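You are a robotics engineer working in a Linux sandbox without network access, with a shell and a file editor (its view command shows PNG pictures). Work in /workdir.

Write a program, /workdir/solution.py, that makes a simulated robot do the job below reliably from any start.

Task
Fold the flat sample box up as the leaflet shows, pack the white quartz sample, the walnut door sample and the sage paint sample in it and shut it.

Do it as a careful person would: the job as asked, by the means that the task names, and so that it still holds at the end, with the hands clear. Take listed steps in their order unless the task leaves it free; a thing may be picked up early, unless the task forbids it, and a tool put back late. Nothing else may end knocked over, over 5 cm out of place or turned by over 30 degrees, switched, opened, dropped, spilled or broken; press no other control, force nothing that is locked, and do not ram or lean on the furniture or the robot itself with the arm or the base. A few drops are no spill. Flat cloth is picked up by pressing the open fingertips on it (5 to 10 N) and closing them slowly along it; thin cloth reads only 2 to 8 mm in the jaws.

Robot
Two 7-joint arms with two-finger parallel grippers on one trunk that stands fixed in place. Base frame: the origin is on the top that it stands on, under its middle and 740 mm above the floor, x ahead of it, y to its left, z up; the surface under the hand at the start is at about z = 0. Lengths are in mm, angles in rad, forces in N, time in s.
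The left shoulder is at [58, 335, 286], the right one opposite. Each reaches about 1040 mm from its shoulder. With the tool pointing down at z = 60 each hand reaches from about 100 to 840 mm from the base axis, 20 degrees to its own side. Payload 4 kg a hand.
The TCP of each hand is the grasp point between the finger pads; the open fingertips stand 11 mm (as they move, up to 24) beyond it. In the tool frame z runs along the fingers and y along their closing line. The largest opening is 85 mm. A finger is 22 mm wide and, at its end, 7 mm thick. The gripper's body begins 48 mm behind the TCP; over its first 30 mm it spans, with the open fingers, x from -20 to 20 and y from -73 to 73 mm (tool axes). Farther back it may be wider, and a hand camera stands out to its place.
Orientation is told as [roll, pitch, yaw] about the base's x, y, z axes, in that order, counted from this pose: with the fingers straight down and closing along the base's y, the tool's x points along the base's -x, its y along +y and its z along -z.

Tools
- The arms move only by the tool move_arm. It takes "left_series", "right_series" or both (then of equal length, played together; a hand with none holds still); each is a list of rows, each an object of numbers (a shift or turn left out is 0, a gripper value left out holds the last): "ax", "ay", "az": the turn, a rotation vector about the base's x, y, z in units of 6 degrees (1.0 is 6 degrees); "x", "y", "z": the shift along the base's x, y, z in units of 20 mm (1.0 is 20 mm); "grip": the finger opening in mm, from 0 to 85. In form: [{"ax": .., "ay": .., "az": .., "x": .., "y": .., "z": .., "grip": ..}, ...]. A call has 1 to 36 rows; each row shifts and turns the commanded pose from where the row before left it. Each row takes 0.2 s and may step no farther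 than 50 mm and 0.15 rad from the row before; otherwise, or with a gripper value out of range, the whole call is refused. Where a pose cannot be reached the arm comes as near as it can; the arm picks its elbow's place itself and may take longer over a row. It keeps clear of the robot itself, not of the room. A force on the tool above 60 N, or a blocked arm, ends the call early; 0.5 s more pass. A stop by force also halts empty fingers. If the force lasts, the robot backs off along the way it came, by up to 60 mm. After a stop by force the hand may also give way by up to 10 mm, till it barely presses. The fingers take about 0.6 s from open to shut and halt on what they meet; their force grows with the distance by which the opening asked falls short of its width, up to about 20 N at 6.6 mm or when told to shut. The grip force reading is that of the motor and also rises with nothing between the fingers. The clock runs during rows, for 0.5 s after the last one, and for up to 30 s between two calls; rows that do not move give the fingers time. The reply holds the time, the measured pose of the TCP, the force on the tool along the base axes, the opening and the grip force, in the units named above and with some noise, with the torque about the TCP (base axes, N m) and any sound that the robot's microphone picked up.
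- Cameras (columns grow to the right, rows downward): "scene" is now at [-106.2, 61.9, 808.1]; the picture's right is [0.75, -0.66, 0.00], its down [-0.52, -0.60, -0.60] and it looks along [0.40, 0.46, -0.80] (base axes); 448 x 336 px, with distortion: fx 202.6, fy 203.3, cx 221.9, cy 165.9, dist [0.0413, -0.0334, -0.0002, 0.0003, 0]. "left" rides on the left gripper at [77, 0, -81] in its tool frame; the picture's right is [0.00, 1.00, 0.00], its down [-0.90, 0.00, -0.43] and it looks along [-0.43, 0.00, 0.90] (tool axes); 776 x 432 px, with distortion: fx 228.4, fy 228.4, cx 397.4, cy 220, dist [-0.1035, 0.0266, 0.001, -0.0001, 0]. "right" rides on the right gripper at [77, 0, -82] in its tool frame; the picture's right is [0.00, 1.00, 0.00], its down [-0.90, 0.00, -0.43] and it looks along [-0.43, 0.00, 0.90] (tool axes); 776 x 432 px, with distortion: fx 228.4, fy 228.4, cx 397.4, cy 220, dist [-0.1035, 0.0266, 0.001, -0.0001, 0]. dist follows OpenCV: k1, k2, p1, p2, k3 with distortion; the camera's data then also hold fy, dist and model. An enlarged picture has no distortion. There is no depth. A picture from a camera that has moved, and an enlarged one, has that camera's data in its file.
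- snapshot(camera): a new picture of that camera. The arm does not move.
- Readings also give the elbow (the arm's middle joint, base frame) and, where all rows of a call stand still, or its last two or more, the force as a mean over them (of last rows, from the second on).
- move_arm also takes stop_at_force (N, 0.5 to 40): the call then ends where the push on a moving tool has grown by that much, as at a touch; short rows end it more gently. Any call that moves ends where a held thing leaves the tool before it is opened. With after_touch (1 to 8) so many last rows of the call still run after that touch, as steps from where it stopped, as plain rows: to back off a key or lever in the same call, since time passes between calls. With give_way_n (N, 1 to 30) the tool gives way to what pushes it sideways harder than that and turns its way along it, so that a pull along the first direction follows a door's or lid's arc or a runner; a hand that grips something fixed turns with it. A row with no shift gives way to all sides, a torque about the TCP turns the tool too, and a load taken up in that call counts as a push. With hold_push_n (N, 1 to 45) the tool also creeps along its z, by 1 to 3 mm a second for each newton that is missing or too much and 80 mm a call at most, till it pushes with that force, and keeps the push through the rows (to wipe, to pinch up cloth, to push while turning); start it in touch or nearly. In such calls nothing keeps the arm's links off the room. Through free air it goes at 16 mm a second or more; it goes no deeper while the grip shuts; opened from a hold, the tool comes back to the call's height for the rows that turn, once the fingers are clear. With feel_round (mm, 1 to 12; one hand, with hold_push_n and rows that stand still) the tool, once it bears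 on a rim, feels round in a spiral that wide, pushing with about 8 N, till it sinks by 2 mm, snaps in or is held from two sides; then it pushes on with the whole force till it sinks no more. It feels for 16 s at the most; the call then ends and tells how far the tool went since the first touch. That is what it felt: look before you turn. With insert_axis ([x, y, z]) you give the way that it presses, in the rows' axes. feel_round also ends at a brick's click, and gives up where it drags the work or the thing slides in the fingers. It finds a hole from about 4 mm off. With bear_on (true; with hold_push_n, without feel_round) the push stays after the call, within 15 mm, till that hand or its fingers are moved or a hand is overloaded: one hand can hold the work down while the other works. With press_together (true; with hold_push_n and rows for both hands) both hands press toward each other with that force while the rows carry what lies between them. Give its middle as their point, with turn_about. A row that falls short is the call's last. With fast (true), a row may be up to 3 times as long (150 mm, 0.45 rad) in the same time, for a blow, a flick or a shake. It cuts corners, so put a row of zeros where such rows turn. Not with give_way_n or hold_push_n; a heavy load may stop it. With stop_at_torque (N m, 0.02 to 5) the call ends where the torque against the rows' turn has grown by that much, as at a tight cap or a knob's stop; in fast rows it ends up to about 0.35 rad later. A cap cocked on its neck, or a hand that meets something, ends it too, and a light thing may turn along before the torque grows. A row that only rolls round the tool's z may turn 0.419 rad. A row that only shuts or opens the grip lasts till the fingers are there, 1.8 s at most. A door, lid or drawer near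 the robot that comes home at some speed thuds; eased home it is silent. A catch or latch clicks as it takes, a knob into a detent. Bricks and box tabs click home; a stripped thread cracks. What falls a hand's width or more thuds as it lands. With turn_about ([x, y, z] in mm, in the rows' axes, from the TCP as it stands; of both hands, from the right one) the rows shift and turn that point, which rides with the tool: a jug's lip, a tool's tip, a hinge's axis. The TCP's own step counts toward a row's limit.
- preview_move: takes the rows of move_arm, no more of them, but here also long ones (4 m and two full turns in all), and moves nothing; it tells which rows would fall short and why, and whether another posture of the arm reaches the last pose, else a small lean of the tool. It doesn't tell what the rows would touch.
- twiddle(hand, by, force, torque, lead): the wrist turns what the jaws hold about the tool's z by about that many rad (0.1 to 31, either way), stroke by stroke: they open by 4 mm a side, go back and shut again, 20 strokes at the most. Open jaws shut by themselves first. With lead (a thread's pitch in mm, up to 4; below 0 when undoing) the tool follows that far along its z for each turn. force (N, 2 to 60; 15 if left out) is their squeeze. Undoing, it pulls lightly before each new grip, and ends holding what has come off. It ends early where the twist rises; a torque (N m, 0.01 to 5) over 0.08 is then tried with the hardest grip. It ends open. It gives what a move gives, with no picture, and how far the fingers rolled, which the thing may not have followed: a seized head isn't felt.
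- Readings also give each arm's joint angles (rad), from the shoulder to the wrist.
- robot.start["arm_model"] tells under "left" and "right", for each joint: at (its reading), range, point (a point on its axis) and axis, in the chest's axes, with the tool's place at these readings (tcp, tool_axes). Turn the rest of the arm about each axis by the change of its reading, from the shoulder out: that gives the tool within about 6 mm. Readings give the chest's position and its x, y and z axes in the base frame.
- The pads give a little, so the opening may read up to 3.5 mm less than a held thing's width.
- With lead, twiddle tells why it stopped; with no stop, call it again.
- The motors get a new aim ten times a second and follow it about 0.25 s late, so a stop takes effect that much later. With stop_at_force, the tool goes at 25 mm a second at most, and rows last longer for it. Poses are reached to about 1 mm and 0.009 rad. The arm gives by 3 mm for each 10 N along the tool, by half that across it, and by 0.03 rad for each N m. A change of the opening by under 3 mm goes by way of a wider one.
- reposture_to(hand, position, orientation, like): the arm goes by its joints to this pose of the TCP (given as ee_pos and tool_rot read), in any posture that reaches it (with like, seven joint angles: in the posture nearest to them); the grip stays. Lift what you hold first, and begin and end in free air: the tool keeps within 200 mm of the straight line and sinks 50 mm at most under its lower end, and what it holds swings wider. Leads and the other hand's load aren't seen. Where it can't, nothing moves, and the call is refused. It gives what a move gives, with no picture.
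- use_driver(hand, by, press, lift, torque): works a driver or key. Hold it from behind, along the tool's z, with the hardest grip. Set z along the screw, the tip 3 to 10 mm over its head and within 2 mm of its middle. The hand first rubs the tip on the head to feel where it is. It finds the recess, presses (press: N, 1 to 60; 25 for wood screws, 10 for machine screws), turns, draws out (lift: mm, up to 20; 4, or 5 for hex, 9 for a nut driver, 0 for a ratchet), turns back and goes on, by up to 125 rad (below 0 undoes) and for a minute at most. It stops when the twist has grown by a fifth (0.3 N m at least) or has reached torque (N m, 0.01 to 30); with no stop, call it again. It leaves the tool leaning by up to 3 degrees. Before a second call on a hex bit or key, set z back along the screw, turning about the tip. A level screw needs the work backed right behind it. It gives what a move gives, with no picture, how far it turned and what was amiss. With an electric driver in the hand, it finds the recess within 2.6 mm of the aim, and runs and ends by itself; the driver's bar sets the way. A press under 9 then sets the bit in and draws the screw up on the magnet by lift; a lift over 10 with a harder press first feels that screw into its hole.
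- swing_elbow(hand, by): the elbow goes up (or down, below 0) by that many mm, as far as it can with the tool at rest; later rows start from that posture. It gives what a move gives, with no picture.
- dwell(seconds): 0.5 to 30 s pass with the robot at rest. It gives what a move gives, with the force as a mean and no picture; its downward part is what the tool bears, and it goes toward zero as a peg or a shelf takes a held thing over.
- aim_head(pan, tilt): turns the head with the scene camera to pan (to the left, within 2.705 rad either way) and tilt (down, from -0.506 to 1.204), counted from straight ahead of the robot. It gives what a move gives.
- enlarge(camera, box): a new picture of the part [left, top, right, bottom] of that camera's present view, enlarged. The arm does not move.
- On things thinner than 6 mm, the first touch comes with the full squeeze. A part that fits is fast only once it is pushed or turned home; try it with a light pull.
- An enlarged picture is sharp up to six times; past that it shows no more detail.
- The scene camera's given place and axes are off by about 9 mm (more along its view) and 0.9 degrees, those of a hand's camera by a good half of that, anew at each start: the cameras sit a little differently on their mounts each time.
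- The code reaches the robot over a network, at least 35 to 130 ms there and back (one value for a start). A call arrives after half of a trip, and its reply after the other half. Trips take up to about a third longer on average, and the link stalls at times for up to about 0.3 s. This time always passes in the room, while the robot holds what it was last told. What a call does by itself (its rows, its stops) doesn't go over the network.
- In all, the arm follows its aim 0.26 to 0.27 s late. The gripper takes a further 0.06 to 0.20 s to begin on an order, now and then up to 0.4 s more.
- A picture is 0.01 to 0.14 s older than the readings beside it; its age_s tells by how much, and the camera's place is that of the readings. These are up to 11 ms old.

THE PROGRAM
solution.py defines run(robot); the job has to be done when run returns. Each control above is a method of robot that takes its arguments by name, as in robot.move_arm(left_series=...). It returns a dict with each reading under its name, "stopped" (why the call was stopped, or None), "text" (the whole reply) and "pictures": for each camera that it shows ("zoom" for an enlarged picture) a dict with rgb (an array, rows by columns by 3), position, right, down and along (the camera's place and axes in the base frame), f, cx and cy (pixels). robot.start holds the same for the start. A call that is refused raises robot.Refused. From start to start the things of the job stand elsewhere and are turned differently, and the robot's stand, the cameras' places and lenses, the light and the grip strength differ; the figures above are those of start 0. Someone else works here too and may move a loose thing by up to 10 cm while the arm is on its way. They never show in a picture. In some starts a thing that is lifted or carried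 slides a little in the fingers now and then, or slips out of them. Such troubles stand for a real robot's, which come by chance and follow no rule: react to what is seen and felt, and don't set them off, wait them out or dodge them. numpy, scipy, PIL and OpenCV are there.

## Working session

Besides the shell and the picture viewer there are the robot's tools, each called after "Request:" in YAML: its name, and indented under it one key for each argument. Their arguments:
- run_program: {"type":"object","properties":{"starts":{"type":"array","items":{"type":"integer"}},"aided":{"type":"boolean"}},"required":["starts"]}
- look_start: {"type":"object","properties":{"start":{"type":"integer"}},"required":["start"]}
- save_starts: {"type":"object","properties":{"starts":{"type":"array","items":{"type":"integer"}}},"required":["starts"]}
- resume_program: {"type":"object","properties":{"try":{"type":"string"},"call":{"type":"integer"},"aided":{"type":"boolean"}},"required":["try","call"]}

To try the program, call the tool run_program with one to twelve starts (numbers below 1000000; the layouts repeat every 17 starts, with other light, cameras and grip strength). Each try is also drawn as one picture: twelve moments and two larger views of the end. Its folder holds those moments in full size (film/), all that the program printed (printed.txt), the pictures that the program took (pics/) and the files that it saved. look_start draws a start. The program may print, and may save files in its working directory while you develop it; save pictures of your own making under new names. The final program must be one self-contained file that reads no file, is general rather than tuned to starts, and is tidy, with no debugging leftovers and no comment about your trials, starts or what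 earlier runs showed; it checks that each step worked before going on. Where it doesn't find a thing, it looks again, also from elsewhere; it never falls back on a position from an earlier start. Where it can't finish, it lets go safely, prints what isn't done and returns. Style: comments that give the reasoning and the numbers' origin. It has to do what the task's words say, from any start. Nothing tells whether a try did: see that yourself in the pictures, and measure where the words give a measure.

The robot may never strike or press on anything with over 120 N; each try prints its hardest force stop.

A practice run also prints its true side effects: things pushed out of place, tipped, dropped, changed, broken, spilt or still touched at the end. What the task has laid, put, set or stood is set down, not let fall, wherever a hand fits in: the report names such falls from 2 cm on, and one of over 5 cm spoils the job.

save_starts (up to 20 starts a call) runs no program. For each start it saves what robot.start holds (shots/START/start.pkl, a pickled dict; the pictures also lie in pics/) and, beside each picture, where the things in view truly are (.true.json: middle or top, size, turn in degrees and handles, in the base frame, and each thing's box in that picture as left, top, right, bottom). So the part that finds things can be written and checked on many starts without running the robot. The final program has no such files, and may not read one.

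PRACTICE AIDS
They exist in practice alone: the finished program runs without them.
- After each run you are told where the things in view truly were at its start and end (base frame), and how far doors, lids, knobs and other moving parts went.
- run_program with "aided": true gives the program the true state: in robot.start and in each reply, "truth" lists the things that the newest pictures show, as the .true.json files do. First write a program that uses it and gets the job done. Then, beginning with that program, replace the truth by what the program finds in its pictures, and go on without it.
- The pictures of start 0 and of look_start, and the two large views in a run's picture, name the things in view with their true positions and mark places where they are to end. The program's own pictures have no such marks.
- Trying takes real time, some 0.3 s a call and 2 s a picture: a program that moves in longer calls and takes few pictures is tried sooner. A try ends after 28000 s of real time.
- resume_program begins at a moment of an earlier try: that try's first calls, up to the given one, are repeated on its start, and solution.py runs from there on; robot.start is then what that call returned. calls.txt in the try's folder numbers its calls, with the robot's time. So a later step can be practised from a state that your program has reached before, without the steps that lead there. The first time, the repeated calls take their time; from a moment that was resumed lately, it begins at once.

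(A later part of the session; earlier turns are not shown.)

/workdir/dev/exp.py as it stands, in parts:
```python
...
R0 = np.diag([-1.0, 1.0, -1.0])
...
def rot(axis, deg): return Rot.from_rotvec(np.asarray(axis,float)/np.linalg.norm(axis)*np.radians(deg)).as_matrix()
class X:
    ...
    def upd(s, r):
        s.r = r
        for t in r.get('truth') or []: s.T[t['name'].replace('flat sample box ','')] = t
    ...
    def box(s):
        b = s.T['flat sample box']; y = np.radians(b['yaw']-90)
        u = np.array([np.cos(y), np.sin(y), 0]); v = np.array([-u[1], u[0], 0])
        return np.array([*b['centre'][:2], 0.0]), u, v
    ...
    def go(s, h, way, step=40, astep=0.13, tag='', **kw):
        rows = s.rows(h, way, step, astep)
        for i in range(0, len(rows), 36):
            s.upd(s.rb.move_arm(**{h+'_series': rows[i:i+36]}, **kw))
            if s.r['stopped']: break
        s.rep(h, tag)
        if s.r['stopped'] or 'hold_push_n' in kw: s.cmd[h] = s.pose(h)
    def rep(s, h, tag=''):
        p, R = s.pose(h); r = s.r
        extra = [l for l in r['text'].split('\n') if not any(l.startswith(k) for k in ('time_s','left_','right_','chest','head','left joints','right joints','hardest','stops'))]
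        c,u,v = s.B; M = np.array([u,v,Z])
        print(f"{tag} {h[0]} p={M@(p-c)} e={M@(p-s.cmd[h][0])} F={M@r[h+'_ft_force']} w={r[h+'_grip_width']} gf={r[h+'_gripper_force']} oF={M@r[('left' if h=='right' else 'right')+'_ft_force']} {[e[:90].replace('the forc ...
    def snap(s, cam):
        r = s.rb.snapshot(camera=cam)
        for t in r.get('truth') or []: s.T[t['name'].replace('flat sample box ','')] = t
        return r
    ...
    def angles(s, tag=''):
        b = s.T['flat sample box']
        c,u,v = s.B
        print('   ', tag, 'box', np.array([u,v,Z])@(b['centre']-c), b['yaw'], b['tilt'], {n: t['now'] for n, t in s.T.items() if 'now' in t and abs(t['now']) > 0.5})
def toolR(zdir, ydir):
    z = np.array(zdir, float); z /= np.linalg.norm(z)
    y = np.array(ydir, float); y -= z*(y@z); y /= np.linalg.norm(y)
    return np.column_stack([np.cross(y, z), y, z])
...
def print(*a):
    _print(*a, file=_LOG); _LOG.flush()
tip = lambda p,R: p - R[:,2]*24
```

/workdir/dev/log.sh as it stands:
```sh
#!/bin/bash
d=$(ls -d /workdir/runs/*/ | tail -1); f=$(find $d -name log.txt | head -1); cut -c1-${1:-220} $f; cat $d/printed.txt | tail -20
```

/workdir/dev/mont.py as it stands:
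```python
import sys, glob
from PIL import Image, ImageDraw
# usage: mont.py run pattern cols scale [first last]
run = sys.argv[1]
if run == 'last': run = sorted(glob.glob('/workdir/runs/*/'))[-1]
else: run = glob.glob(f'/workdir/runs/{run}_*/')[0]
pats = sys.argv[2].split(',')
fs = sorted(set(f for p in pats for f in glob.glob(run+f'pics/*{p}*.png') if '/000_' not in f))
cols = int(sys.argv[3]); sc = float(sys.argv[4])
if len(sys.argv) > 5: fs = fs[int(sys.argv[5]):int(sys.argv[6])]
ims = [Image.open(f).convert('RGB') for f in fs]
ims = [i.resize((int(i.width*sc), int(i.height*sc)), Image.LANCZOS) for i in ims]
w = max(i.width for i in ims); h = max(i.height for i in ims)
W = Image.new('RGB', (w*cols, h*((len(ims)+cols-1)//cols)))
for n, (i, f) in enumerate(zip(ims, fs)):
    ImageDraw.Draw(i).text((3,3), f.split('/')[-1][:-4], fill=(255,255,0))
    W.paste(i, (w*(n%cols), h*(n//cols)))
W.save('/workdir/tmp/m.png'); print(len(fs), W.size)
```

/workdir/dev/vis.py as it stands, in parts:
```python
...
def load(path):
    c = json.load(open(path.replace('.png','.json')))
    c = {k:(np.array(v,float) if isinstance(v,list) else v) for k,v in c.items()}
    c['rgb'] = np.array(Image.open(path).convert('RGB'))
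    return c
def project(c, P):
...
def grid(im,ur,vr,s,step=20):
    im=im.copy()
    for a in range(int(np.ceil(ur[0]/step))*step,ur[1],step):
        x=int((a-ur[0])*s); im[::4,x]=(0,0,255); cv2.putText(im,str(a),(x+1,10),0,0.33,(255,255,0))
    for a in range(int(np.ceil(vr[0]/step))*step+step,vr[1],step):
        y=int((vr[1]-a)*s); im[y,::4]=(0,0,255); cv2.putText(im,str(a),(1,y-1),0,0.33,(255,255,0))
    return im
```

```bash
cd /workdir; cat dev/exp.py > solution.py; cat >> solution.py <<'EOF'
def run(robot):
    x = X(robot); c,u,v = x.box()
    W = lambda a,b,z: c+u*a+v*b+Z*z
    zl = -Z*np.cos(0.3)-v*np.sin(0.3)
    RL = toolR(zl, v)
    x.go('left', [(tip(W(40,30,150),RL), RL, 0),(tip(W(40,30,15),RL), RL, 0)])
    x.go('left', [(tip(W(40,30,-5),RL), RL, 0)], step=2, stop_at_force=4, tag='touch')
    x.go('left', [(None,None,None,8)], tag='bear', hold_push_n=40, bear_on=True)
    x.snap('left'); x.snap('scene')
    h='right'
    R = toolR(-Z, u)
    x.go(h, [(tip(W(0,-162,260),R), R, 0),(tip(W(0,-162,8),R), R, 0)])
    x.go(h, [(tip(W(0,-162,-5),R), R, 0)], step=2, stop_at_force=3, tag='touch')
    z0 = x.cmd[h][0][2]-24
    x.snap(h)
    x.go(h, [(tip(W(0,-140,z0-0.7),R), R, 0)], step=2, stop_at_force=4, tag='edge')
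    p = x.cmd[h][0]
    x.go(h, [(p+v*13-Z*2, R),(None,None,None,3)], tag='push')
    for th in (5,10,15,20,25,30,40,50,60):
        t = np.radians(th); pre = 13
        q = v*(50*(1-np.cos(t))+pre*np.cos(t))+Z*(50*np.sin(t)-0.4*pre*np.sin(t))
        x.go(h, [(p+q, R),(None,None,None,3)], step=3, tag=f'th{th}')
    x.snap(h)
    x.go(h, [(p+q+Z*10-v*25, R),(p-v*20+Z*30,R),(None,None,None,5)], step=5, tag=f'   released')
    x.go(h, [(p-v*10+Z*4, R)], step=10)
    x.go(h, [(p+v*12+Z*4, R),(p+v*18+Z*15, R)], step=5, tag='under')
    for th in (45,60,75,90,105,120,135):
        t = np.radians(th)
        q = v*(50-25/np.tan(t)-1.5/np.sin(t))+Z*26.5
        x.go(h, [(p+q, R),(None,None,None,5)], step=3, tag=f'th{th}')
        if th in (60,90,105,120,135):
            x.go(h, [(p+Z*26-v*5, R),(None,None,None,5)], step=5, tag=f'   released')
    x.snap(h)
    for k in range(3):
        x.upd(robot.dwell(seconds=20)); x.angles()
EOF
```

```text
(no output)
```

Request:
run_program:
  starts: [3]
  aided: true

```text
start 3: the program ran to its end; ended at 155 s after 39 calls; force stops 0; side effects: sample box is still touched; picture: runs/012_start3/film.png
truly, at the start (base frame, mm): flat sample box middle [162.0, -113.0, 2.0], turned -174.0 degrees; white quartz sample middle [264.0, 208.0, 10.0], turned -141.0 degrees; flat sample box inside top [162.0, -115.0, 3.0], turned -174.0 degrees; walnut door sample middle [393.0, -60.0, 10.0], turned 54.0 degrees; sage paint sample middle [452.0, 88.0, 10.0], turned -3.0 degrees; sample box leaflet middle [462.0, -364.0, 133.0], turned -105.0 degrees; flat sample box left back ear middle [291.0, -222.0, 2.0], turned to 0.0 degrees (shut 90.0, open 0.0); flat sample box left lid wing middle [294.0, -343.0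, 2.0], turned to 0.0 degrees (shut 90.0, open 0.0); flat sample box left front ear middle [266.0, 21.0, 2.0], turned to -0.0 degrees (shut 90.0, open 0.0); flat sample box left side middle [279.0, -101.0, 2.0], turned to 0.0 degrees (shut 90.0, open 0.0); flat sample box inner wall middle [143.0, 66.0, 2.0], turned to 0.0 degrees (shut 90.0, open 0.0); flat sample box back wall middle [175.0, -234.0, 2.0], turned to -0.0 degrees (shut 90.0, open 0.0); flat sample box lid middle [187.0, -351.0, 2.0], turned to 0.0 degrees (shut 90.0, open 0.0); flat sample box wall top middle [146.0, 37.0, 2.0], turned to -0.0 degrees (shut 90.0, open 0.0); flat sample box front wall middle [149.0, 9.0, 2.0], turned to -0.0 degrees (shut 90.0, open 0.0); flat sample box lid flap middle [199.0, -463.0, 2.0], turned to 0.0 degrees (shut 90.0, open 0.0)
truly, at the end (base frame, mm): flat sample box middle [164.0, -116.0, 2.0], turned -174.0 degrees; white quartz sample middle [264.0, 208.0, 10.0], turned -141.0 degrees; flat sample box inside top [165.0, -118.0, 3.0], turned -174.0 degrees; walnut door sample middle [393.0, -60.0, 10.0], turned 54.0 degrees; sage paint sample middle [452.0, 88.0, 10.0], turned -3.0 degrees; flat sample box left side middle [266.0, -106.0, 25.0], turned to 66.0 degrees (shut 90.0, open 0.0); flat sample box right side middle [48.0, -128.0, 2.0], turned to 0.1 degrees (shut 90.0, open 0.0); flat sample box front wall middle [152.0, 6.0, 2.0], turned to 0.1 degrees (shut 90.0, open 0.0); flat sample box wall top middle [149.0, 34.0, 2.0], turned to -0.0 degrees (shut 90.0, open 0.0); flat sample box left front ear middle [254.0, 16.0, 25.0], turned to -0.0 degrees (shut 90.0, open 0.0); flat sample box left back ear middle [278.0, -227.0, 25.0], turned to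 0.0 degrees (shut 90.0, open 0.0); flat sample box inner wall middle [146.0, 63.0, 2.0], turned to -0.0 degrees (shut 90.0, open 0.0); flat sample box back wall middle [177.0, -238.0, 2.0], turned to 0.0 degrees (shut 90.0, open 0.0); flat sample box right back ear middle [60.0, -249.0, 2.0], turned to 0.1 degrees (shut 90.0, open 0.0); flat sample box left lid wing middle [295.0, -347.0, 2.0], turned to -0.0 degrees (shut 90.0, open 0.0); flat sample box lid middle [188.0, -354.0, 2.0], turned to -0.0 degrees (shut 90.0, open 0.0)
truly, parts that move: flat sample box left back ear turns from 90 (shut) to 0 (open) degrees: 0 at the start, 0 to 0 on the way, 0 at the end; flat sample box left lid wing turns from 90 (shut) to 0 (open) degrees: 0 at the start, 0 to 0 on the way, -0 at the end; flat sample box left front ear turns from 90 (shut) to 0 (open) degrees: -0 at the start, -0 to -0 on the way, -0 at the end; flat sample box left side turns from 90 (shut) to 0 (open) degrees: 0 at the start, 0 to 124.7 on the way, 66 at the end; flat sample box inner wall turns from 90 (shut) to 0 (open) degrees: 0 at the start, 0 to 0 on the way, -0 at the end; flat sample box back wall turns from 90 (shut) to 0 (open) degrees: -0 at the start, -0 to 0.1 on the way, 0 at the end; flat sample box lid turns from 90 (shut) to 0 (open) degrees: 0 at the start, -0.1 to 0 on the way, -0 at the end; flat sample box wall top turns from 90 (shut) to 0 (open) degrees: -0 at the start, -0 to -0 on the way, -0 at the end
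```

```bash
cd /workdir; dev/log.sh 260 | sed 's/w=0.0 gf=[0-9.]* //'
```

```text
 l p=[37.3 36.8 37.9] e=[-2.7 -0.3 -0. ] F=[-0.1  0.   0.5] oF=[ 0.8 -0.3 -0.6]  | box [0. 0. 2.] -174.0 0 
touch l p=[39.5 37.2 26.8] e=[-0.5  0.1  8.9] F=[-0.7  0.1  2.5] oF=[1.  0.3 0. ] ['stopped in row 8 (left hand): touch; the c'] | box [0. 0. 2.] -174.0 0 
bear l p=[39.4 36.8 25.6] e=[-0.1 -0.4 -1.2] F=[10.2  8.9 39.8] oF=[-0.2  0.2  0.4]  | box [0. 0. 2.] -174.0 0 
 r p=[   3.  -162.2   33.5] e=[ 3.  -0.2  1.5] F=[ 0.1 -0.1  0. ] oF=[ 9.5  7.8 40.2]  | box [-0.1 -1.   2. ] -174.0 0 
touch r p=[  -0.3 -161.3   23.9] e=[-0.3  0.7  4.9] F=[0.  0.  1.2] oF=[10.3  8.5 40.3] ['stopped in row 6 (right hand): touch; the '] | box [-0.1 -1.   2. ] -174.0 0 
edge r p=[  -0.2 -156.9   23.8] e=[ -0.2 -16.9   0.6] F=[ 0.1 -0.6  1. ] oF=[ 9.8  7.6 41.1] ['stopped in row 5 (right hand): touch; the '] | box [-0.1 -1.   2. ] -174.0 0 
push r p=[   0.3 -153.3   24.2] e=[ 0.5 -9.3  2.4] F=[ -2.  -16.6   0.2] oF=[ 9.6  9.4 40.6]  | box [-0.1 -1.   2. ] -174.0 0 
th5 r p=[   0.2 -153.2   29.2] e=[ 0.4 -9.4  1.5] F=[ -1.4 -15.8  -0.4] oF=[10.2  8.9 40.5]  | box [-1.1 -0.9  2. ] -174.0 0 ls=6
th10 r p=[  -0.1 -152.4   32.3] e=[ 0.1 -9.   0.7] F=[ -1.1 -16.1  -1.7] oF=[ 9.4  9.3 39.9]  | box [-1.1 -0.9  2. ] -174.0 0 ls=9
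th15 r p=[  -0.2 -151.7   36.1] e=[ 0.  -9.   0.7] F=[ -1.1 -15.8  -2.5] oF=[ 9.8  9.1 40.2]  | box [-1.1 -0.9  2. ] -174.0 0 ls=14
th20 r p=[  -0.2 -150.6   40.4] e=[-0.  -8.9  1.3] F=[ -1.3 -14.2  -0.9] oF=[ 9.1  7.9 39.4]  | box [-1.   0.1  2. ] -174.0 0 ls=19
th25 r p=[  -0.4 -149.4   44. ] e=[-0.2 -8.9  1.3] F=[ -3.2 -12.3  -0.3] oF=[ 8.9  8.5 40. ]  | box [-1.   0.1  2. ] -174.0 0 ls=23
th30 r p=[  -0.4 -147.8   47.4] e=[-0.2 -8.8  1.2] F=[ -3.5 -13.7   0.9] oF=[ 9.1  8.7 40.5]  | box [-1.   0.1  2. ] -174.0 0 ls=27
th40 r p=[  -0.5 -143.2   55.1] e=[-0.3 -8.   2.5] F=[ -3.1 -12.5   3.5] oF=[ 8.9  8.1 40.4]  | box [-1.   0.1  2. ] -174.0 0 ls=37
th50 r p=[  -0.4 -137.8   61.3] e=[-0.2 -7.1  3.2] F=[ -3.9 -11.3   5.6] oF=[ 9.4  8.6 40.2]  | box [-1.   0.1  2. ] -174.0 0 ls=46
th60 r p=[  -0.1 -132.4   66.2] e=[ 0.1 -7.   3.6] F=[ -0.6 -12.3   8. ] oF=[ 9.4  9.2 38.9]  | box [-1.   0.1  2. ] -174.0 0 ls=54
   released r p=[  -0.6 -176.4   51.9] e=[-0.4  0.5 -1.9] F=[ 0.3 -0.3  0.4] oF=[ 8.8  8.9 40.8]  | box [-1.1 -0.9  2. ] -174.0 0 ls=25
 r p=[  -0.9 -167.3   26.9] e=[-0.7 -0.4 -0.9] F=[ 0.5 -0.6 -0.4] oF=[ 9.4  8.6 40. ]  | box [-1.1 -0.9  2. ] -174.0 0 ls=25
under r p=[  -0.4 -142.6   38.8] e=[-0.2 -3.7  0. ] F=[-1.2 -6.5  0.7] oF=[ 8.2  8.5 39.5]  | box [-1.1 -0.9  2. ] -174.0 0 ls=40
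th45 r p=[  -0.6 -135.5   49.8] e=[-0.4 -1.4 -0.5] F=[ 0.1 -2.1 -1.7] oF=[ 8.   7.3 39.9]  | box [-1.1 -0.9  2. ] -174.0 0 ls=52
th60 r p=[  -0.4 -126.1   52.2] e=[-0.2 -2.9  1.9] F=[ 0.1 -6.1  3. ] oF=[ 7.9  7.8 39.3]  | box [-1.1 -0.9  2. ] -174.0 0 ls=64
   released r p=[  -0.9 -160.7   48.2] e=[-0.7  1.3 -1.6] F=[ 0.2 -0.1  0.6] oF=[ 7.4  6.7 39.5]  | box [-2.1 -0.8  2. ] -174.0 0 ls=32
th75 r p=[   0.8 -117.2   50. ] e=[ 1.  -2.  -0.3] F=[-0.6 -4.7  1.9] oF=[ 5.6  8.  38.7]  | box [-2.1 -0.8  2. ] -174.0 0 ls=75
th90 r p=[   0.5 -109.8   50.8] e=[ 0.7 -1.3  0.5] F=[ 0.3 -3.9  2.6] oF=[ 7.3  7.  38.8]  | box [-2.1 -0.8  2. ] -174.0 0 ls=84
   released r p=[  -1.3 -160.9   47.9] e=[-1.1  1.  -1.9] F=[-0.7  1.  -0.7] oF=[ 6.6  7.4 39.6]  | box [-2.1 -0.8  2. ] -174.0 0 ls=43
th105 r p=[   0.3 -104.6   48.4] e=[ 0.5 -2.8 -1.9] F=[ 1.9 -4.4  0.6] oF=[ 7.   7.4 39. ]  | box [-2.1 -0.8  2. ] -174.0 0 ls=90
   released r p=[  -1.1 -161.6   49. ] e=[-0.9  0.4 -0.8] F=[ 0.4 -0.2  1.2] oF=[ 6.8  7.1 39. ]  | box [-2.1 -0.8  2. ] -174.0 0 ls=48
th120 r p=[ -0.  -97.7  48.8] e=[ 0.2 -3.5 -1.5] F=[-0.9 -8.4  0. ] oF=[ 5.8  6.3 39.3]  | box [-2.1 -0.8  2. ] -174.0 0 ls=106
   released r p=[   0.  -162.4   48.2] e=[ 0.2 -0.5 -1.6] F=[-0.2 -0.6  0.8] oF=[ 5.9  7.7 39.5]  | box [-2.1 -0.8  2. ] -174.0 0 ls=56
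th135 r p=[  0.7 -88.3  49.7] e=[ 0.9 -4.2 -0.6] F=[-0.2 -6.3  2.1] oF=[ 5.6  6.3 39. ]  | box [-2.1 -0.8  2. ] -174.0 0 ls=125
   released r p=[   0.1 -161.8   48.4] e=[ 0.3  0.1 -1.4] F=[ 0.7 -0.6  0. ] oF=[ 5.4  6.5 38.9]  | box [-2.2 -1.8  2. ] -174.0 0 ls=66
     box [-3.2 -1.7  2. ] -174.0 0 {'left side': 66.1}
     box [-3.2 -1.7  2. ] -174.0 0 {'left side': 66.1}
     box [-3.2 -1.7  2. ] -174.0 0 {'left side': 66.0}
```

```bash
cd /workdir
cat dev/exp.py > solution.py; cat >> solution.py <<'EOF'
def run(robot):
    x = X(robot)
    x.go('left', [([330,120,150], R0, 0)])
    x.go('right', [([400,-200,300], R0, 0)])
    r = robot.aim_head(pan=0.25, tilt=1.0)
    robot.enlarge(camera='scene', box=[150,60,330,195])
    # views of the left hand from the right camera
    Rr = toolR([0,1,-0.55],[1,0,0])
    x.go('right', [([330,-110,260], Rr, 85)])
    x.snap('right')
    x.go('left', [([330,120,150], rot(Z,90)@R0, 0)])
    x.snap('right')
    x.go('left', [([330,120,150], rot(Z,90)@R0, 85)])
    x.snap('right')
    x.go('right', [([330,-200,260], R0, 0)])
    x.go('left', [([330,120,150], R0, 0)])
    Rp = toolR([-1,0.6,-0.8],[0,1,0])
    x.go('right', [([280,-150,200], Rp, 85)])
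    x.snap('right')
    x.go('right', [([330,-130,150], R0, 0)])
    for name, R in (('same', R0), ('tilt20', rot([1,0,0],20)@R0)):
        keep = x.cmd['right']
        rows = x.rows('right', [([330,-130,150], R), ([330,110,150], R)], step=10)
        x.cmd['right'] = keep
        r = robot.preview_move(right_series=rows)
        print(name, len(rows), {k:v for k,v in r.items() if k not in ('truth','pictures')})
    x.go('right', [([330,110,150], R0, 0)], step=10)
    print(x.r['text'])
    x.snap('scene')
EOF
```

```text
(no output)
```

Request:
run_program:
  starts: [3]
  aided: true

```text
start 3: the program ran to its end; ended at 29 s after 19 calls; force stops 0; side effects: none; picture: runs/013_start3/film.png
truly, at the start (base frame, mm): flat sample box middle [162.0, -113.0, 2.0], turned -174.0 degrees; white quartz sample middle [264.0, 208.0, 10.0], turned -141.0 degrees; flat sample box inside top [162.0, -115.0, 3.0], turned -174.0 degrees; walnut door sample middle [393.0, -60.0, 10.0], turned 54.0 degrees; sage paint sample middle [452.0, 88.0, 10.0], turned -3.0 degrees; sample box leaflet middle [462.0, -364.0, 133.0], turned -105.0 degrees; flat sample box left back ear middle [291.0, -222.0, 2.0], turned to 0.0 degrees (shut 90.0, open 0.0); flat sample box left lid wing middle [294.0, -343.0, 2.0], turned to 0.0 degrees (shut 90.0, open 0.0); flat sample box left front ear middle [266.0, 21.0, 2.0], turned to -0.0 degrees (shut 90.0, open 0.0); flat sample box left side middle [279.0, -101.0, 2.0], turned to 0.0 degrees (shut 90.0, open 0.0); flat sample box inner wall middle [143.0, 66.0, 2.0], turned to 0.0 degrees (shut 90.0, open 0.0); flat sample box back wall middle [175.0, -234.0, 2.0], turned to -0.0 degrees (shut 90.0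, open 0.0); flat sample box lid middle [187.0, -351.0, 2.0], turned to 0.0 degrees (shut 90.0, open 0.0); flat sample box wall top middle [146.0, 37.0, 2.0], turned to -0.0 degrees (shut 90.0, open 0.0); flat sample box front wall middle [149.0, 9.0, 2.0], turned to -0.0 degrees (shut 90.0, open 0.0); flat sample box lid flap middle [199.0, -463.0, 2.0], turned to 0.0 degrees (shut 90.0, open 0.0)
truly, at the end (base frame, mm): flat sample box middle [162.0, -113.0, 2.0], turned -174.0 degrees; white quartz sample middle [264.0, 208.0, 10.0], turned -141.0 degrees; flat sample box inside top [162.0, -115.0, 3.0], turned -174.0 degrees; walnut door sample middle [393.0, -60.0, 10.0], turned 54.0 degrees; sage paint sample middle [452.0, 88.0, 10.0], turned -3.0 degrees; flat sample box left front ear middle [266.0, 21.0, 2.0], turned to -0.0 degrees (shut 90.0, open 0.0); flat sample box left side middle [279.0, -101.0, 2.0], turned to 0.0 degrees (shut 90.0, open 0.0); flat sample box front wall middle [149.0, 9.0, 2.0], turned to -0.0 degrees (shut 90.0, open 0.0); flat sample box wall top middle [146.0, 37.0, 2.0], turned to -0.0 degrees (shut 90.0, open 0.0); flat sample box inner wall middle [143.0, 66.0, 2.0], turned to 0.0 degrees (shut 90.0, open 0.0); flat sample box left back ear middle [291.0, -222.0, 2.0], turned to 0.0 degrees (shut 90.0, open 0.0); flat sample box back wall middle [175.0, -234.0, 2.0], turned to -0.0 degrees (shut 90.0, open 0.0); flat sample box right side middle [46.0, -125.0, 2.0], turned to 0.0 degrees (shut 90.0, open 0.0); flat sample box left lid wing middle [294.0, -343.0, 2.0], turned to 0.0 degrees (shut 90.0, open 0.0); sample box leaflet middle [462.0, -364.0, 133.0], turned -105.0 degrees; flat sample box right back ear middle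 [59.0, -246.0, 2.0], turned to 0.0 degrees (shut 90.0, open 0.0)
truly, parts that move: flat sample box left back ear turns from 90 (shut) to 0 (open) degrees: 0 at the start, 0 to 0 on the way, 0 at the end; flat sample box left lid wing turns from 90 (shut) to 0 (open) degrees: 0 at the start, 0 to 0 on the way, 0 at the end; flat sample box left front ear turns from 90 (shut) to 0 (open) degrees: -0 at the start, -0 to -0 on the way, -0 at the end; flat sample box left side turns from 90 (shut) to 0 (open) degrees: 0 at the start, 0 to 0 on the way, 0 at the end; flat sample box inner wall turns from 90 (shut) to 0 (open) degrees: 0 at the start, 0 to 0 on the way, 0 at the end; flat sample box back wall turns from 90 (shut) to 0 (open) degrees: -0 at the start, -0 to -0 on the way, -0 at the end; flat sample box lid turns from 90 (shut) to 0 (open) degrees: 0 at the start, 0 to 0 on the way, 0 at the end; flat sample box wall top turns from 90 (shut) to 0 (open) degrees: -0 at the start, -0 to -0 on the way, -0 at the end
```

```bash
cd /workdir; dev/log.sh 900 | sed 's/w=0.0 gf=[0-9.]* //'; python3 dev/mont.py last right,zoom,scene 2 1.0
```

```text
 l p=[ 215.5 -192.2  152. ] e=[ 1.3 -0.7  2. ] F=[-0.5  0.5  1. ] oF=[ 0.8 -0.3 -0.6]  | box [0. 0. 2.] -174.0 0 
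 r p=[-107.8 -225.6  300. ] e=[3.6 2.  0. ] F=[1.1 0.3 0.2] oF=[-0.  -0.1  0.2]  | box [0. 0. 2.] -174.0 0 
 r p=[ -14.  -167.8  259.8] e=[ 0.6 -0.4 -0.2] F=[ 0.7  0.3 -0.5] w=85.3 gf=0.1 oF=[-0.2 -0.5 -0.2]  | box [0. 0. 2.] -174.0 0 
 l p=[ 213.3 -191.   149.1] e=[-0.9  0.4 -0.9] F=[-0.2 -0.4 -0.4] oF=[0.6 0.  0.2]  | box [0. 0. 2.] -174.0 0 
 l p=[ 213.9 -191.2  149. ] e=[-0.3  0.2 -1. ] F=[ 0.7 -0.1  0. ] w=84.7 gf=0.1 oF=[0.6 0.2 0.2]  | box [0. 0. 2.] -174.0 0 
 r p=[-102.9 -158.6  260.3] e=[ 1.1 -0.6  0.3] F=[-1.   0.2  0.3] w=0.2 gf=19.9 oF=[-1.1 -0.8 -0.2]  | box [0. 0. 2.] -174.0 0 
 l p=[ 214.6 -191.2  150.2] e=[0.4 0.3 0.2] F=[-0.5  0.4  0.8] w=0.1 gf=19.4 oF=[0.1 0.3 0.4]  | box [0. 0. 2.] -174.0 0 
 r p=[ -49.6 -114.3  199.9] e=[-0.5 -0.9 -0.1] F=[0.8 0.2 0.6] w=84.8 gf=0.1 oF=[-0.3  0.  -0.7]  | box [0. 0. 2.] -174.0 0 
 r p=[ -33.6 -165.   149.5] e=[ 0.8  0.3 -0.5] F=[-1.1  0.4  0. ] oF=[ 0.2 -0.6  0.2]  | box [0. 0. 2.] -174.0 0 
same 25 {'stopped': None, 'text': 'right hand would fall short: row 18, 19, 20, 21, 22, 23, 24, 25 (row 18: the arm would meet the other arm; short by 11.0 mm and 0.0 rad; no clear posture reaches the last pose from here; it does with the tool turned by [-0.524, 0.0, 0.0] rad about the base axes)', 'right hand would fall short': 'row 18, 19, 20, 21, 22, 23, 24, 25 (row 18: the arm would meet the other arm; short by 11.0 mm and 0.0 rad; no clear posture reaches the last pose from here; it does with the tool turned by [-0.524, 0.0, 0.0] rad about the base axes)'}
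tilt20 27 {'stopped': None, 'text': 'every row is in reach', 'every row is in reach': ''}
 r p=[ 109.9 -181.   147. ] e=[-94.3   9.4  -3. ] F=[-27.9   2.1   0.6] oF=[29.1 -3.  -0.9] ['right hand out of reach, approached as far as the arm can: row 17 (row 17: the arm would m'] | box [0. 0. 2.] -174.0 0 
time_s: 28.7
left_ee_pos: [329.4, 132.9, 146.9]
left_tool_rot: [-0.033, 0.005, 0.012]
left_ft_force: [-0.1, 29.3, -0.9]
left_wrist_torque: [-1.82, 0.03, -0.03]
left_grip_width: 0.1
left_gripper_force: 20.5
left_joint angles: [0.065, 0.368, -0.679, 2.105, 0.293, 0.75, 2.204]
left_elbow: [207.5, 324.9, 683.0]
right_ee_pos: [330.5, 15.2, 147.0]
right_tool_rot: [0.033, 0.004, -0.01]
right_ft_force: [0.8, -28.0, 0.6]
right_wrist_torque: [1.91, -0.08, 0.04]
right_grip_width: 0.0
right_gripper_force: 19.9
right_joint angles: [0.389, 0.597, -0.747, 1.785, 0.475, 0.92, 1.798]
right_elbow: [276.8, -247.4, 636.4]
right hand out of reach, approached as far as the arm can: row 17 (row 17: the arm would meet the other arm; short by 10.0 mm and 0.0 rad)
right joints allow a turn about the tool's z of: [0.0, -1.92]
chest position: [0.1, -0.0, 285.8]
chest axes: [[1.0, 0.0, 0.0], [0.0, 1.0, 0.0], [0.0, 0.0, 1.0]]
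head pan, tilt: [0.251, 0.998]
6 (1552, 1296)
```

View /workdir/tmp/m.png

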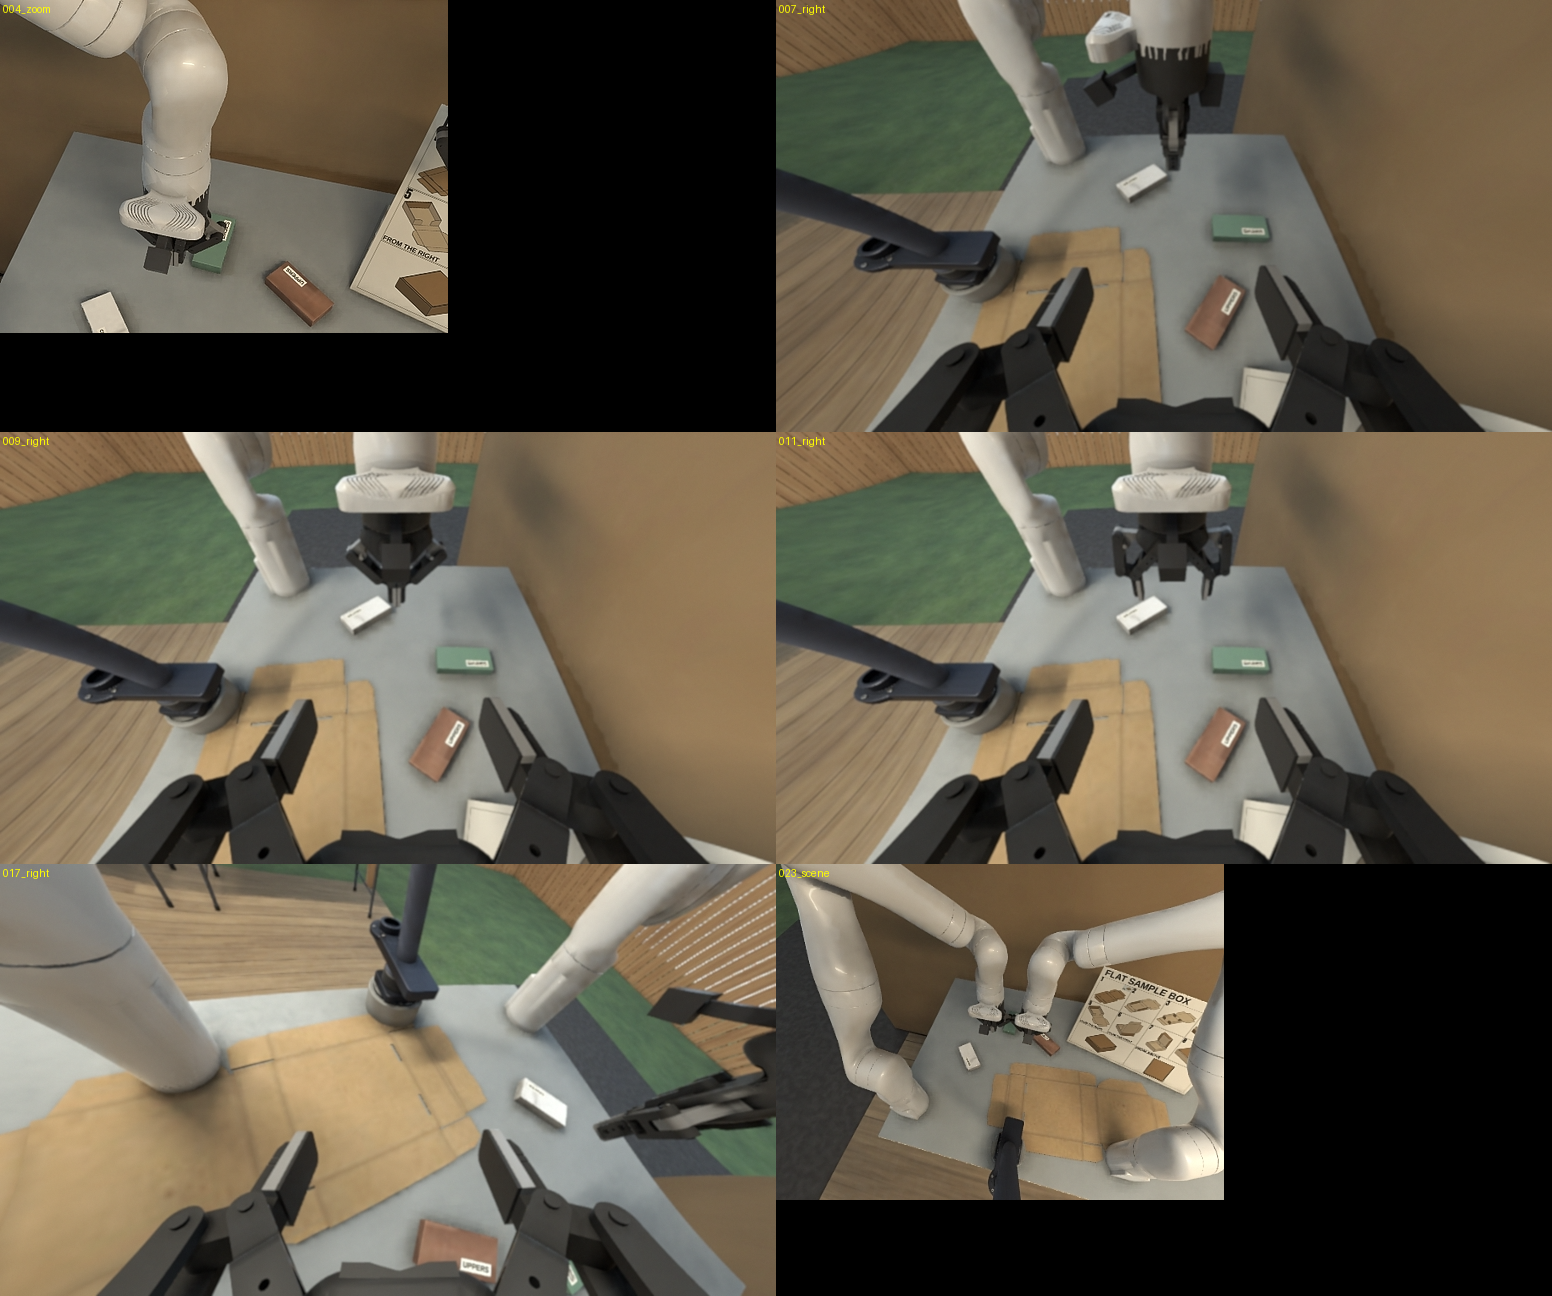

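```bash
cd /workdir; python3 -c "
import sys; sys.path.insert(0,'dev')
from vis import *
d='runs/013_start3/pics/'
ims=[]
s=2.4
for f in ('007','009','011'):
    c=load(d+f+'_right.png')
    U,V=np.meshgrid(np.arange(-120,100,1/s),np.arange(230,-40,-1/s))
    P=np.stack([330+U,120+0*U,150+V],-1)
    m=np.nan_to_num(project(c,P),nan=-10).astype(np.float32)
    im=cv2.remap(c['rgb'],m[...,0],m[...,1],cv2.INTER_CUBIC)
    im=(255*(im/255.)**0.6).astype(np.uint8)
    ims.append(grid(im,(-120,100),(-40,230),s)); print(c['position'])
Image.fromarray(np.hstack(ims)).save('tmp/m.png')
# post by triangulation
def ray(c,px):
    x=(np.array(px,float)-[c['cx'],c['cy']])/c['f']
    x=cv2.undistortPoints(np.array([[px]],float),np.array([[c['f'],0,c['cx']],[0,c['fy'],c['cy']],[0,0,1]]),c['dist'])[0,0]
    r=c['along']+x[0]*c['right']+x[1]*c['down']; return c['position'],r/np.linalg.norm(r)
a=load(d+'007_right.png'); b=load(d+'017_right.png')
def tri(pa,pb):
    A=np.zeros((3,3));B=np.zeros(3)
    for o,r in (ray(a,pa),ray(b,pb)):
        M=np.eye(3)-np.outer(r,r);A+=M;B+=M@o
    return np.linalg.solve(A,B).round()
print('bracket front corner',tri((222,256),(410,128)),tri((220,232),(436,124)),'rear',tri((82,262),(380,60)),'pole foot',tri((165,243),(408,90)))
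"
```

```text
[ 330.6 -143.7  366.5]
[ 330.5 -143.6  366.6]
[ 330.5 -143.6  366.6]
bracket front corner [ 72. -15.  94.] [ 65.  24. 101.] rear [-46. -41. 137.] pole foot [  6.  -4. 117.]
```

View /workdir/tmp/m.png

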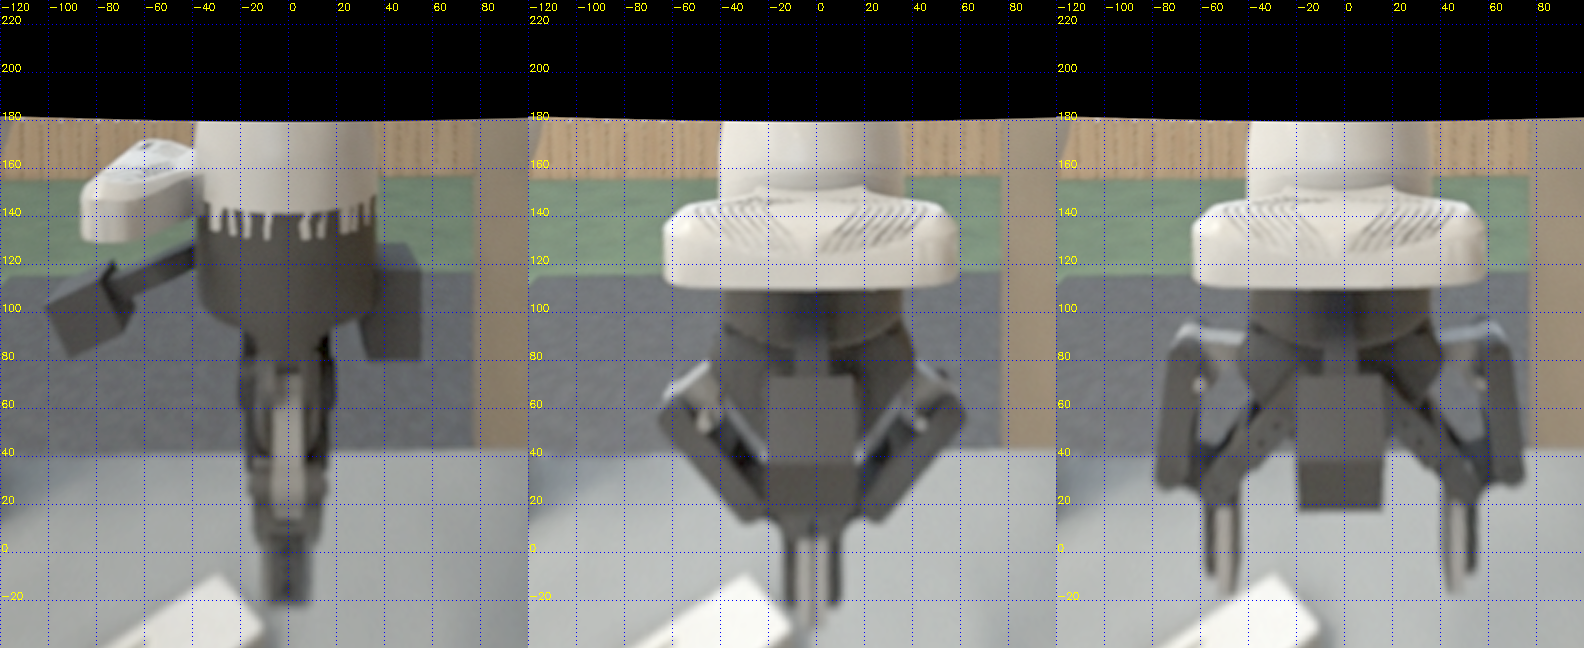

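```bash
cd /workdir
cat dev/exp.py > solution.py; cat >> solution.py <<'EOF'
def run(robot):
    x = X(robot); c,u,v = x.box()
    W = lambda a,b,z: c+u*a+v*b+Z*z
    zl = -Z*np.cos(0.55)+(-v*0.5-u*0.866)*np.sin(0.55)
    RL = toolR(zl, -v)
    p = tip(W(50,45,100),RL)
    e = Rot.from_matrix(RL@R0.T).as_euler('xyz')
    try:
        r = robot.reposture_to(hand='left', position=[float(a) for a in p], orientation=[float(a) for a in e], like=[1.0,0.4,0.0,2.0,0.0,0.9,-1.0])
        x.upd(r); x.cmd['left'] = (p, RL); x.rep('left','repost'); print(r['time_s'], r['left_joint angles'])
    except robot.Refused as ex: print('refused', ex)
    x.go('left', [(tip(W(50,45,100),RL), RL, 0),(tip(W(50,45,15),RL), RL, 0)]); print(x.r['left_joint angles'])
    x.go('left', [(tip(W(50,45,-5),RL), RL, 0)], step=2, stop_at_force=4, tag='touch')
    try:
        x.go('left', [(None,None,None,8)], tag='bear', hold_push_n=40, bear_on=True, insert_axis=[0,0,-1])
    except robot.Refused as ex:
        print('refused', ex)
        x.go('left', [(None,None,None,8)], tag='bear', hold_push_n=40, bear_on=True)
    x.snap('left'); x.snap('scene')
    h='right'
    R = toolR(-Z, u)
    x.go(h, [(tip(W(-30,-162,260),R), R, 0),(tip(W(-30,-162,8),R), R, 0)])
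    x.go(h, [(tip(W(-30,-162,-5),R), R, 0)], step=2, stop_at_force=3, tag='touch')
    z0 = x.cmd[h][0][2]-24
    x.snap(h)
    x.go(h, [(tip(W(-30,-140,z0-0.7),R), R, 0)], step=2, stop_at_force=4, tag='edge')
    p = tip(W(-30,-153.5,0),R)
    way = [(p+v*10-Z*2, R)]
    for th in (5,10,15,20,25,30,40,50,60):
        t = np.radians(th); pre = 10
        way.append((p+v*(50*(1-np.cos(t))+pre*np.cos(t))+Z*(50*np.sin(t)-0.4*pre*np.sin(t)), R))
    x.go(h, way, step=3, tag='lift')
    q = x.cmd[h][0]
    x.go(h, [(q+Z*10-v*25, R),(p-v*20+Z*30,R),(p-v*10+Z*4, R)], step=10, tag='released')
    def arc(th, r=38):
        t = np.radians(th)
        if th < 90: return tip(W(-30,-91.5-50*np.cos(t)-1.5*np.sin(t)-11, 1.5+50*np.sin(t)-14),R)
        return tip(W(-30,-91.5-r*np.cos(t)-1.5*np.sin(t)-11, 1.5+r*np.sin(t)-1.5*np.cos(t)),R)
    x.go(h, [(arc(t)+v*2, R) for t in range(25,151,10)], step=6, tag='145')
    for th in (155,165,172,180,188):
        x.go(h, [(arc(th)+v*2, R),(None,None,None,3)], step=4, tag=f'th{th}')
        keep = x.cmd[h][0]
        x.go(h, [(arc(t)+v*2, R) for t in range(th,60,-15)], step=10, tag=f'   released')
        x.go(h, [(arc(t)+v*2, R) for t in range(70,th,15)], step=10, tag=f'   again')
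    x.go(h, [(arc(t)+v*2, R) for t in range(180,60,-15)], step=10, tag=f'   released')
    x.go(h, [(tip(W(-135,-125,80),R), R)]); x.snap(h)
    # left back ear
    def ear(th, r=42):
        t = np.radians(th); d = -u*np.cos(t)+v*np.sin(t); n = v*np.cos(t)+u*np.sin(t)
        return tip(W(-92.7,-91.5,24)+d*r-n*(1.5+11*abs(n@v)+10*abs(n@u)), R)
    x.go(h, [(ear(-20), R)])
    for a,b in ((0,60),(60,100),(100,140),(140,170),(170,185),(185,195)):
        x.go(h, [(ear(t), R) for t in range(a,b+1,10 if b-a>20 else 5)]+[(None,None,None,2)], step=6, tag=f'ear{b}')
        if b in (100,185): x.snap(h)
    x.go(h, [(ear(t), R) for t in range(190,50,-15)], step=10, tag='released')
    x.go(h, [(tip(W(-170,-60,90),R), R)]); x.snap(h); x.snap('left')
EOF
```

```text
(no output)
```

Request:
run_program:
  starts: [3]
  aided: true

```text
start 3: the program ran to its end; ended at 131 s after 48 calls; force stops 2, the hardest at 64 N; side effects: sample box is still touched; picture: runs/014_start3/film.png
truly, at the start (base frame, mm): flat sample box middle [162.0, -113.0, 2.0], turned -174.0 degrees; white quartz sample middle [264.0, 208.0, 10.0], turned -141.0 degrees; flat sample box inside top [162.0, -115.0, 3.0], turned -174.0 degrees; walnut door sample middle [393.0, -60.0, 10.0], turned 54.0 degrees; sage paint sample middle [452.0, 88.0, 10.0], turned -3.0 degrees; sample box leaflet middle [462.0, -364.0, 133.0], turned -105.0 degrees; flat sample box left back ear middle [291.0, -222.0, 2.0], turned to 0.0 degrees (shut 90.0, open 0.0); flat sample box left lid wing middle [294.0, -343.0, 2.0], turned to 0.0 degrees (shut 90.0, open 0.0); flat sample box left front ear middle [266.0, 21.0, 2.0], turned to -0.0 degrees (shut 90.0, open 0.0); flat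 sample box left side middle [279.0, -101.0, 2.0], turned to 0.0 degrees (shut 90.0, open 0.0); flat sample box inner wall middle [143.0, 66.0, 2.0], turned to 0.0 degrees (shut 90.0, open 0.0); flat sample box back wall middle [175.0, -234.0, 2.0], turned to -0.0 degrees (shut 90.0, open 0.0); flat sample box lid middle [187.0, -351.0, 2.0], turned to 0.0 degrees (shut 90.0, open 0.0); flat sample box wall top middle [146.0, 37.0, 2.0], turned to -0.0 degrees (shut 90.0, open 0.0); flat sample box front wall middle [149.0, 9.0, 2.0], turned to -0.0 degrees (shut 90.0, open 0.0); flat sample box lid flap middle [199.0, -463.0, 2.0], turned to 0.0 degrees (shut 90.0, open 0.0)
truly, at the end (base frame, mm): flat sample box middle [138.0, -111.0, 2.0], turned -177.0 degrees; white quartz sample middle [264.0, 208.0, 10.0], turned -141.0 degrees; flat sample box inside top [138.0, -113.0, 3.0], turned -177.0 degrees; walnut door sample middle [393.0, -60.0, 10.0], turned 54.0 degrees; sage paint sample middle [452.0, 88.0, 10.0], turned -3.0 degrees; flat sample box front wall middle [132.0, 11.0, 2.0], turned to 0.1 degrees (shut 90.0, open 0.0); flat sample box right side middle [21.0, -117.0, 2.0], turned to 0.2 degrees (shut 90.0, open 0.0); flat sample box left back ear middle [232.0, -228.0, 27.0], turned to 2.3 degrees (shut 90.0, open 0.0); flat sample box wall top middle [130.0, 40.0, 2.0], turned to -0.0 degrees (shut 90.0, open 0.0); flat sample box left lid wing middle [257.0, -348.0, 2.0], turned to 0.0 degrees (shut 90.0, open 0.0); flat sample box left side middle [226.0, -106.0, 27.0], turned to 96.0 degrees (shut 90.0, open 0.0); flat sample box inner wall middle [129.0, 68.0, 2.0], turned to -0.0 degrees (shut 90.0, open 0.0); flat sample box left front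 ear middle [241.0, 9.0, 29.0], turned to -43.8 degrees (shut 90.0, open 0.0); flat sample box back wall middle [144.0, -233.0, 2.0], turned to 0.0 degrees (shut 90.0, open 0.0); flat sample box lid middle [150.0, -350.0, 2.0], turned to -0.0 degrees (shut 90.0, open 0.0); flat sample box right back ear middle [27.0, -238.0, 2.0], turned to 0.4 degrees (shut 90.0, open 0.0)
truly, parts that move: flat sample box left back ear turns from 90 (shut) to 0 (open) degrees: 0 at the start, -78.9 to 4.7 on the way, 2.3 at the end; flat sample box left lid wing turns from 90 (shut) to 0 (open) degrees: 0 at the start, 0 to 0 on the way, 0 at the end; flat sample box left front ear turns from 90 (shut) to 0 (open) degrees: -0 at the start, -78.9 to -0 on the way, -43.8 at the end; flat sample box left side turns from 90 (shut) to 0 (open) degrees: 0 at the start, 0 to 162.1 on the way, 96 at the end; flat sample box inner wall turns from 90 (shut) to 0 (open) degrees: 0 at the start, 0 to 0 on the way, -0 at the end; flat sample box back wall turns from 90 (shut) to 0 (open) degrees: -0 at the start, -0 to 0.3 on the way, 0 at the end; flat sample box lid turns from 90 (shut) to 0 (open) degrees: 0 at the start, -0.4 to 0 on the way, -0 at the end; flat sample box wall top turns from 90 (shut) to 0 (open) degrees: -0 at the start, -0 to -0 on the way, -0 at the end
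```

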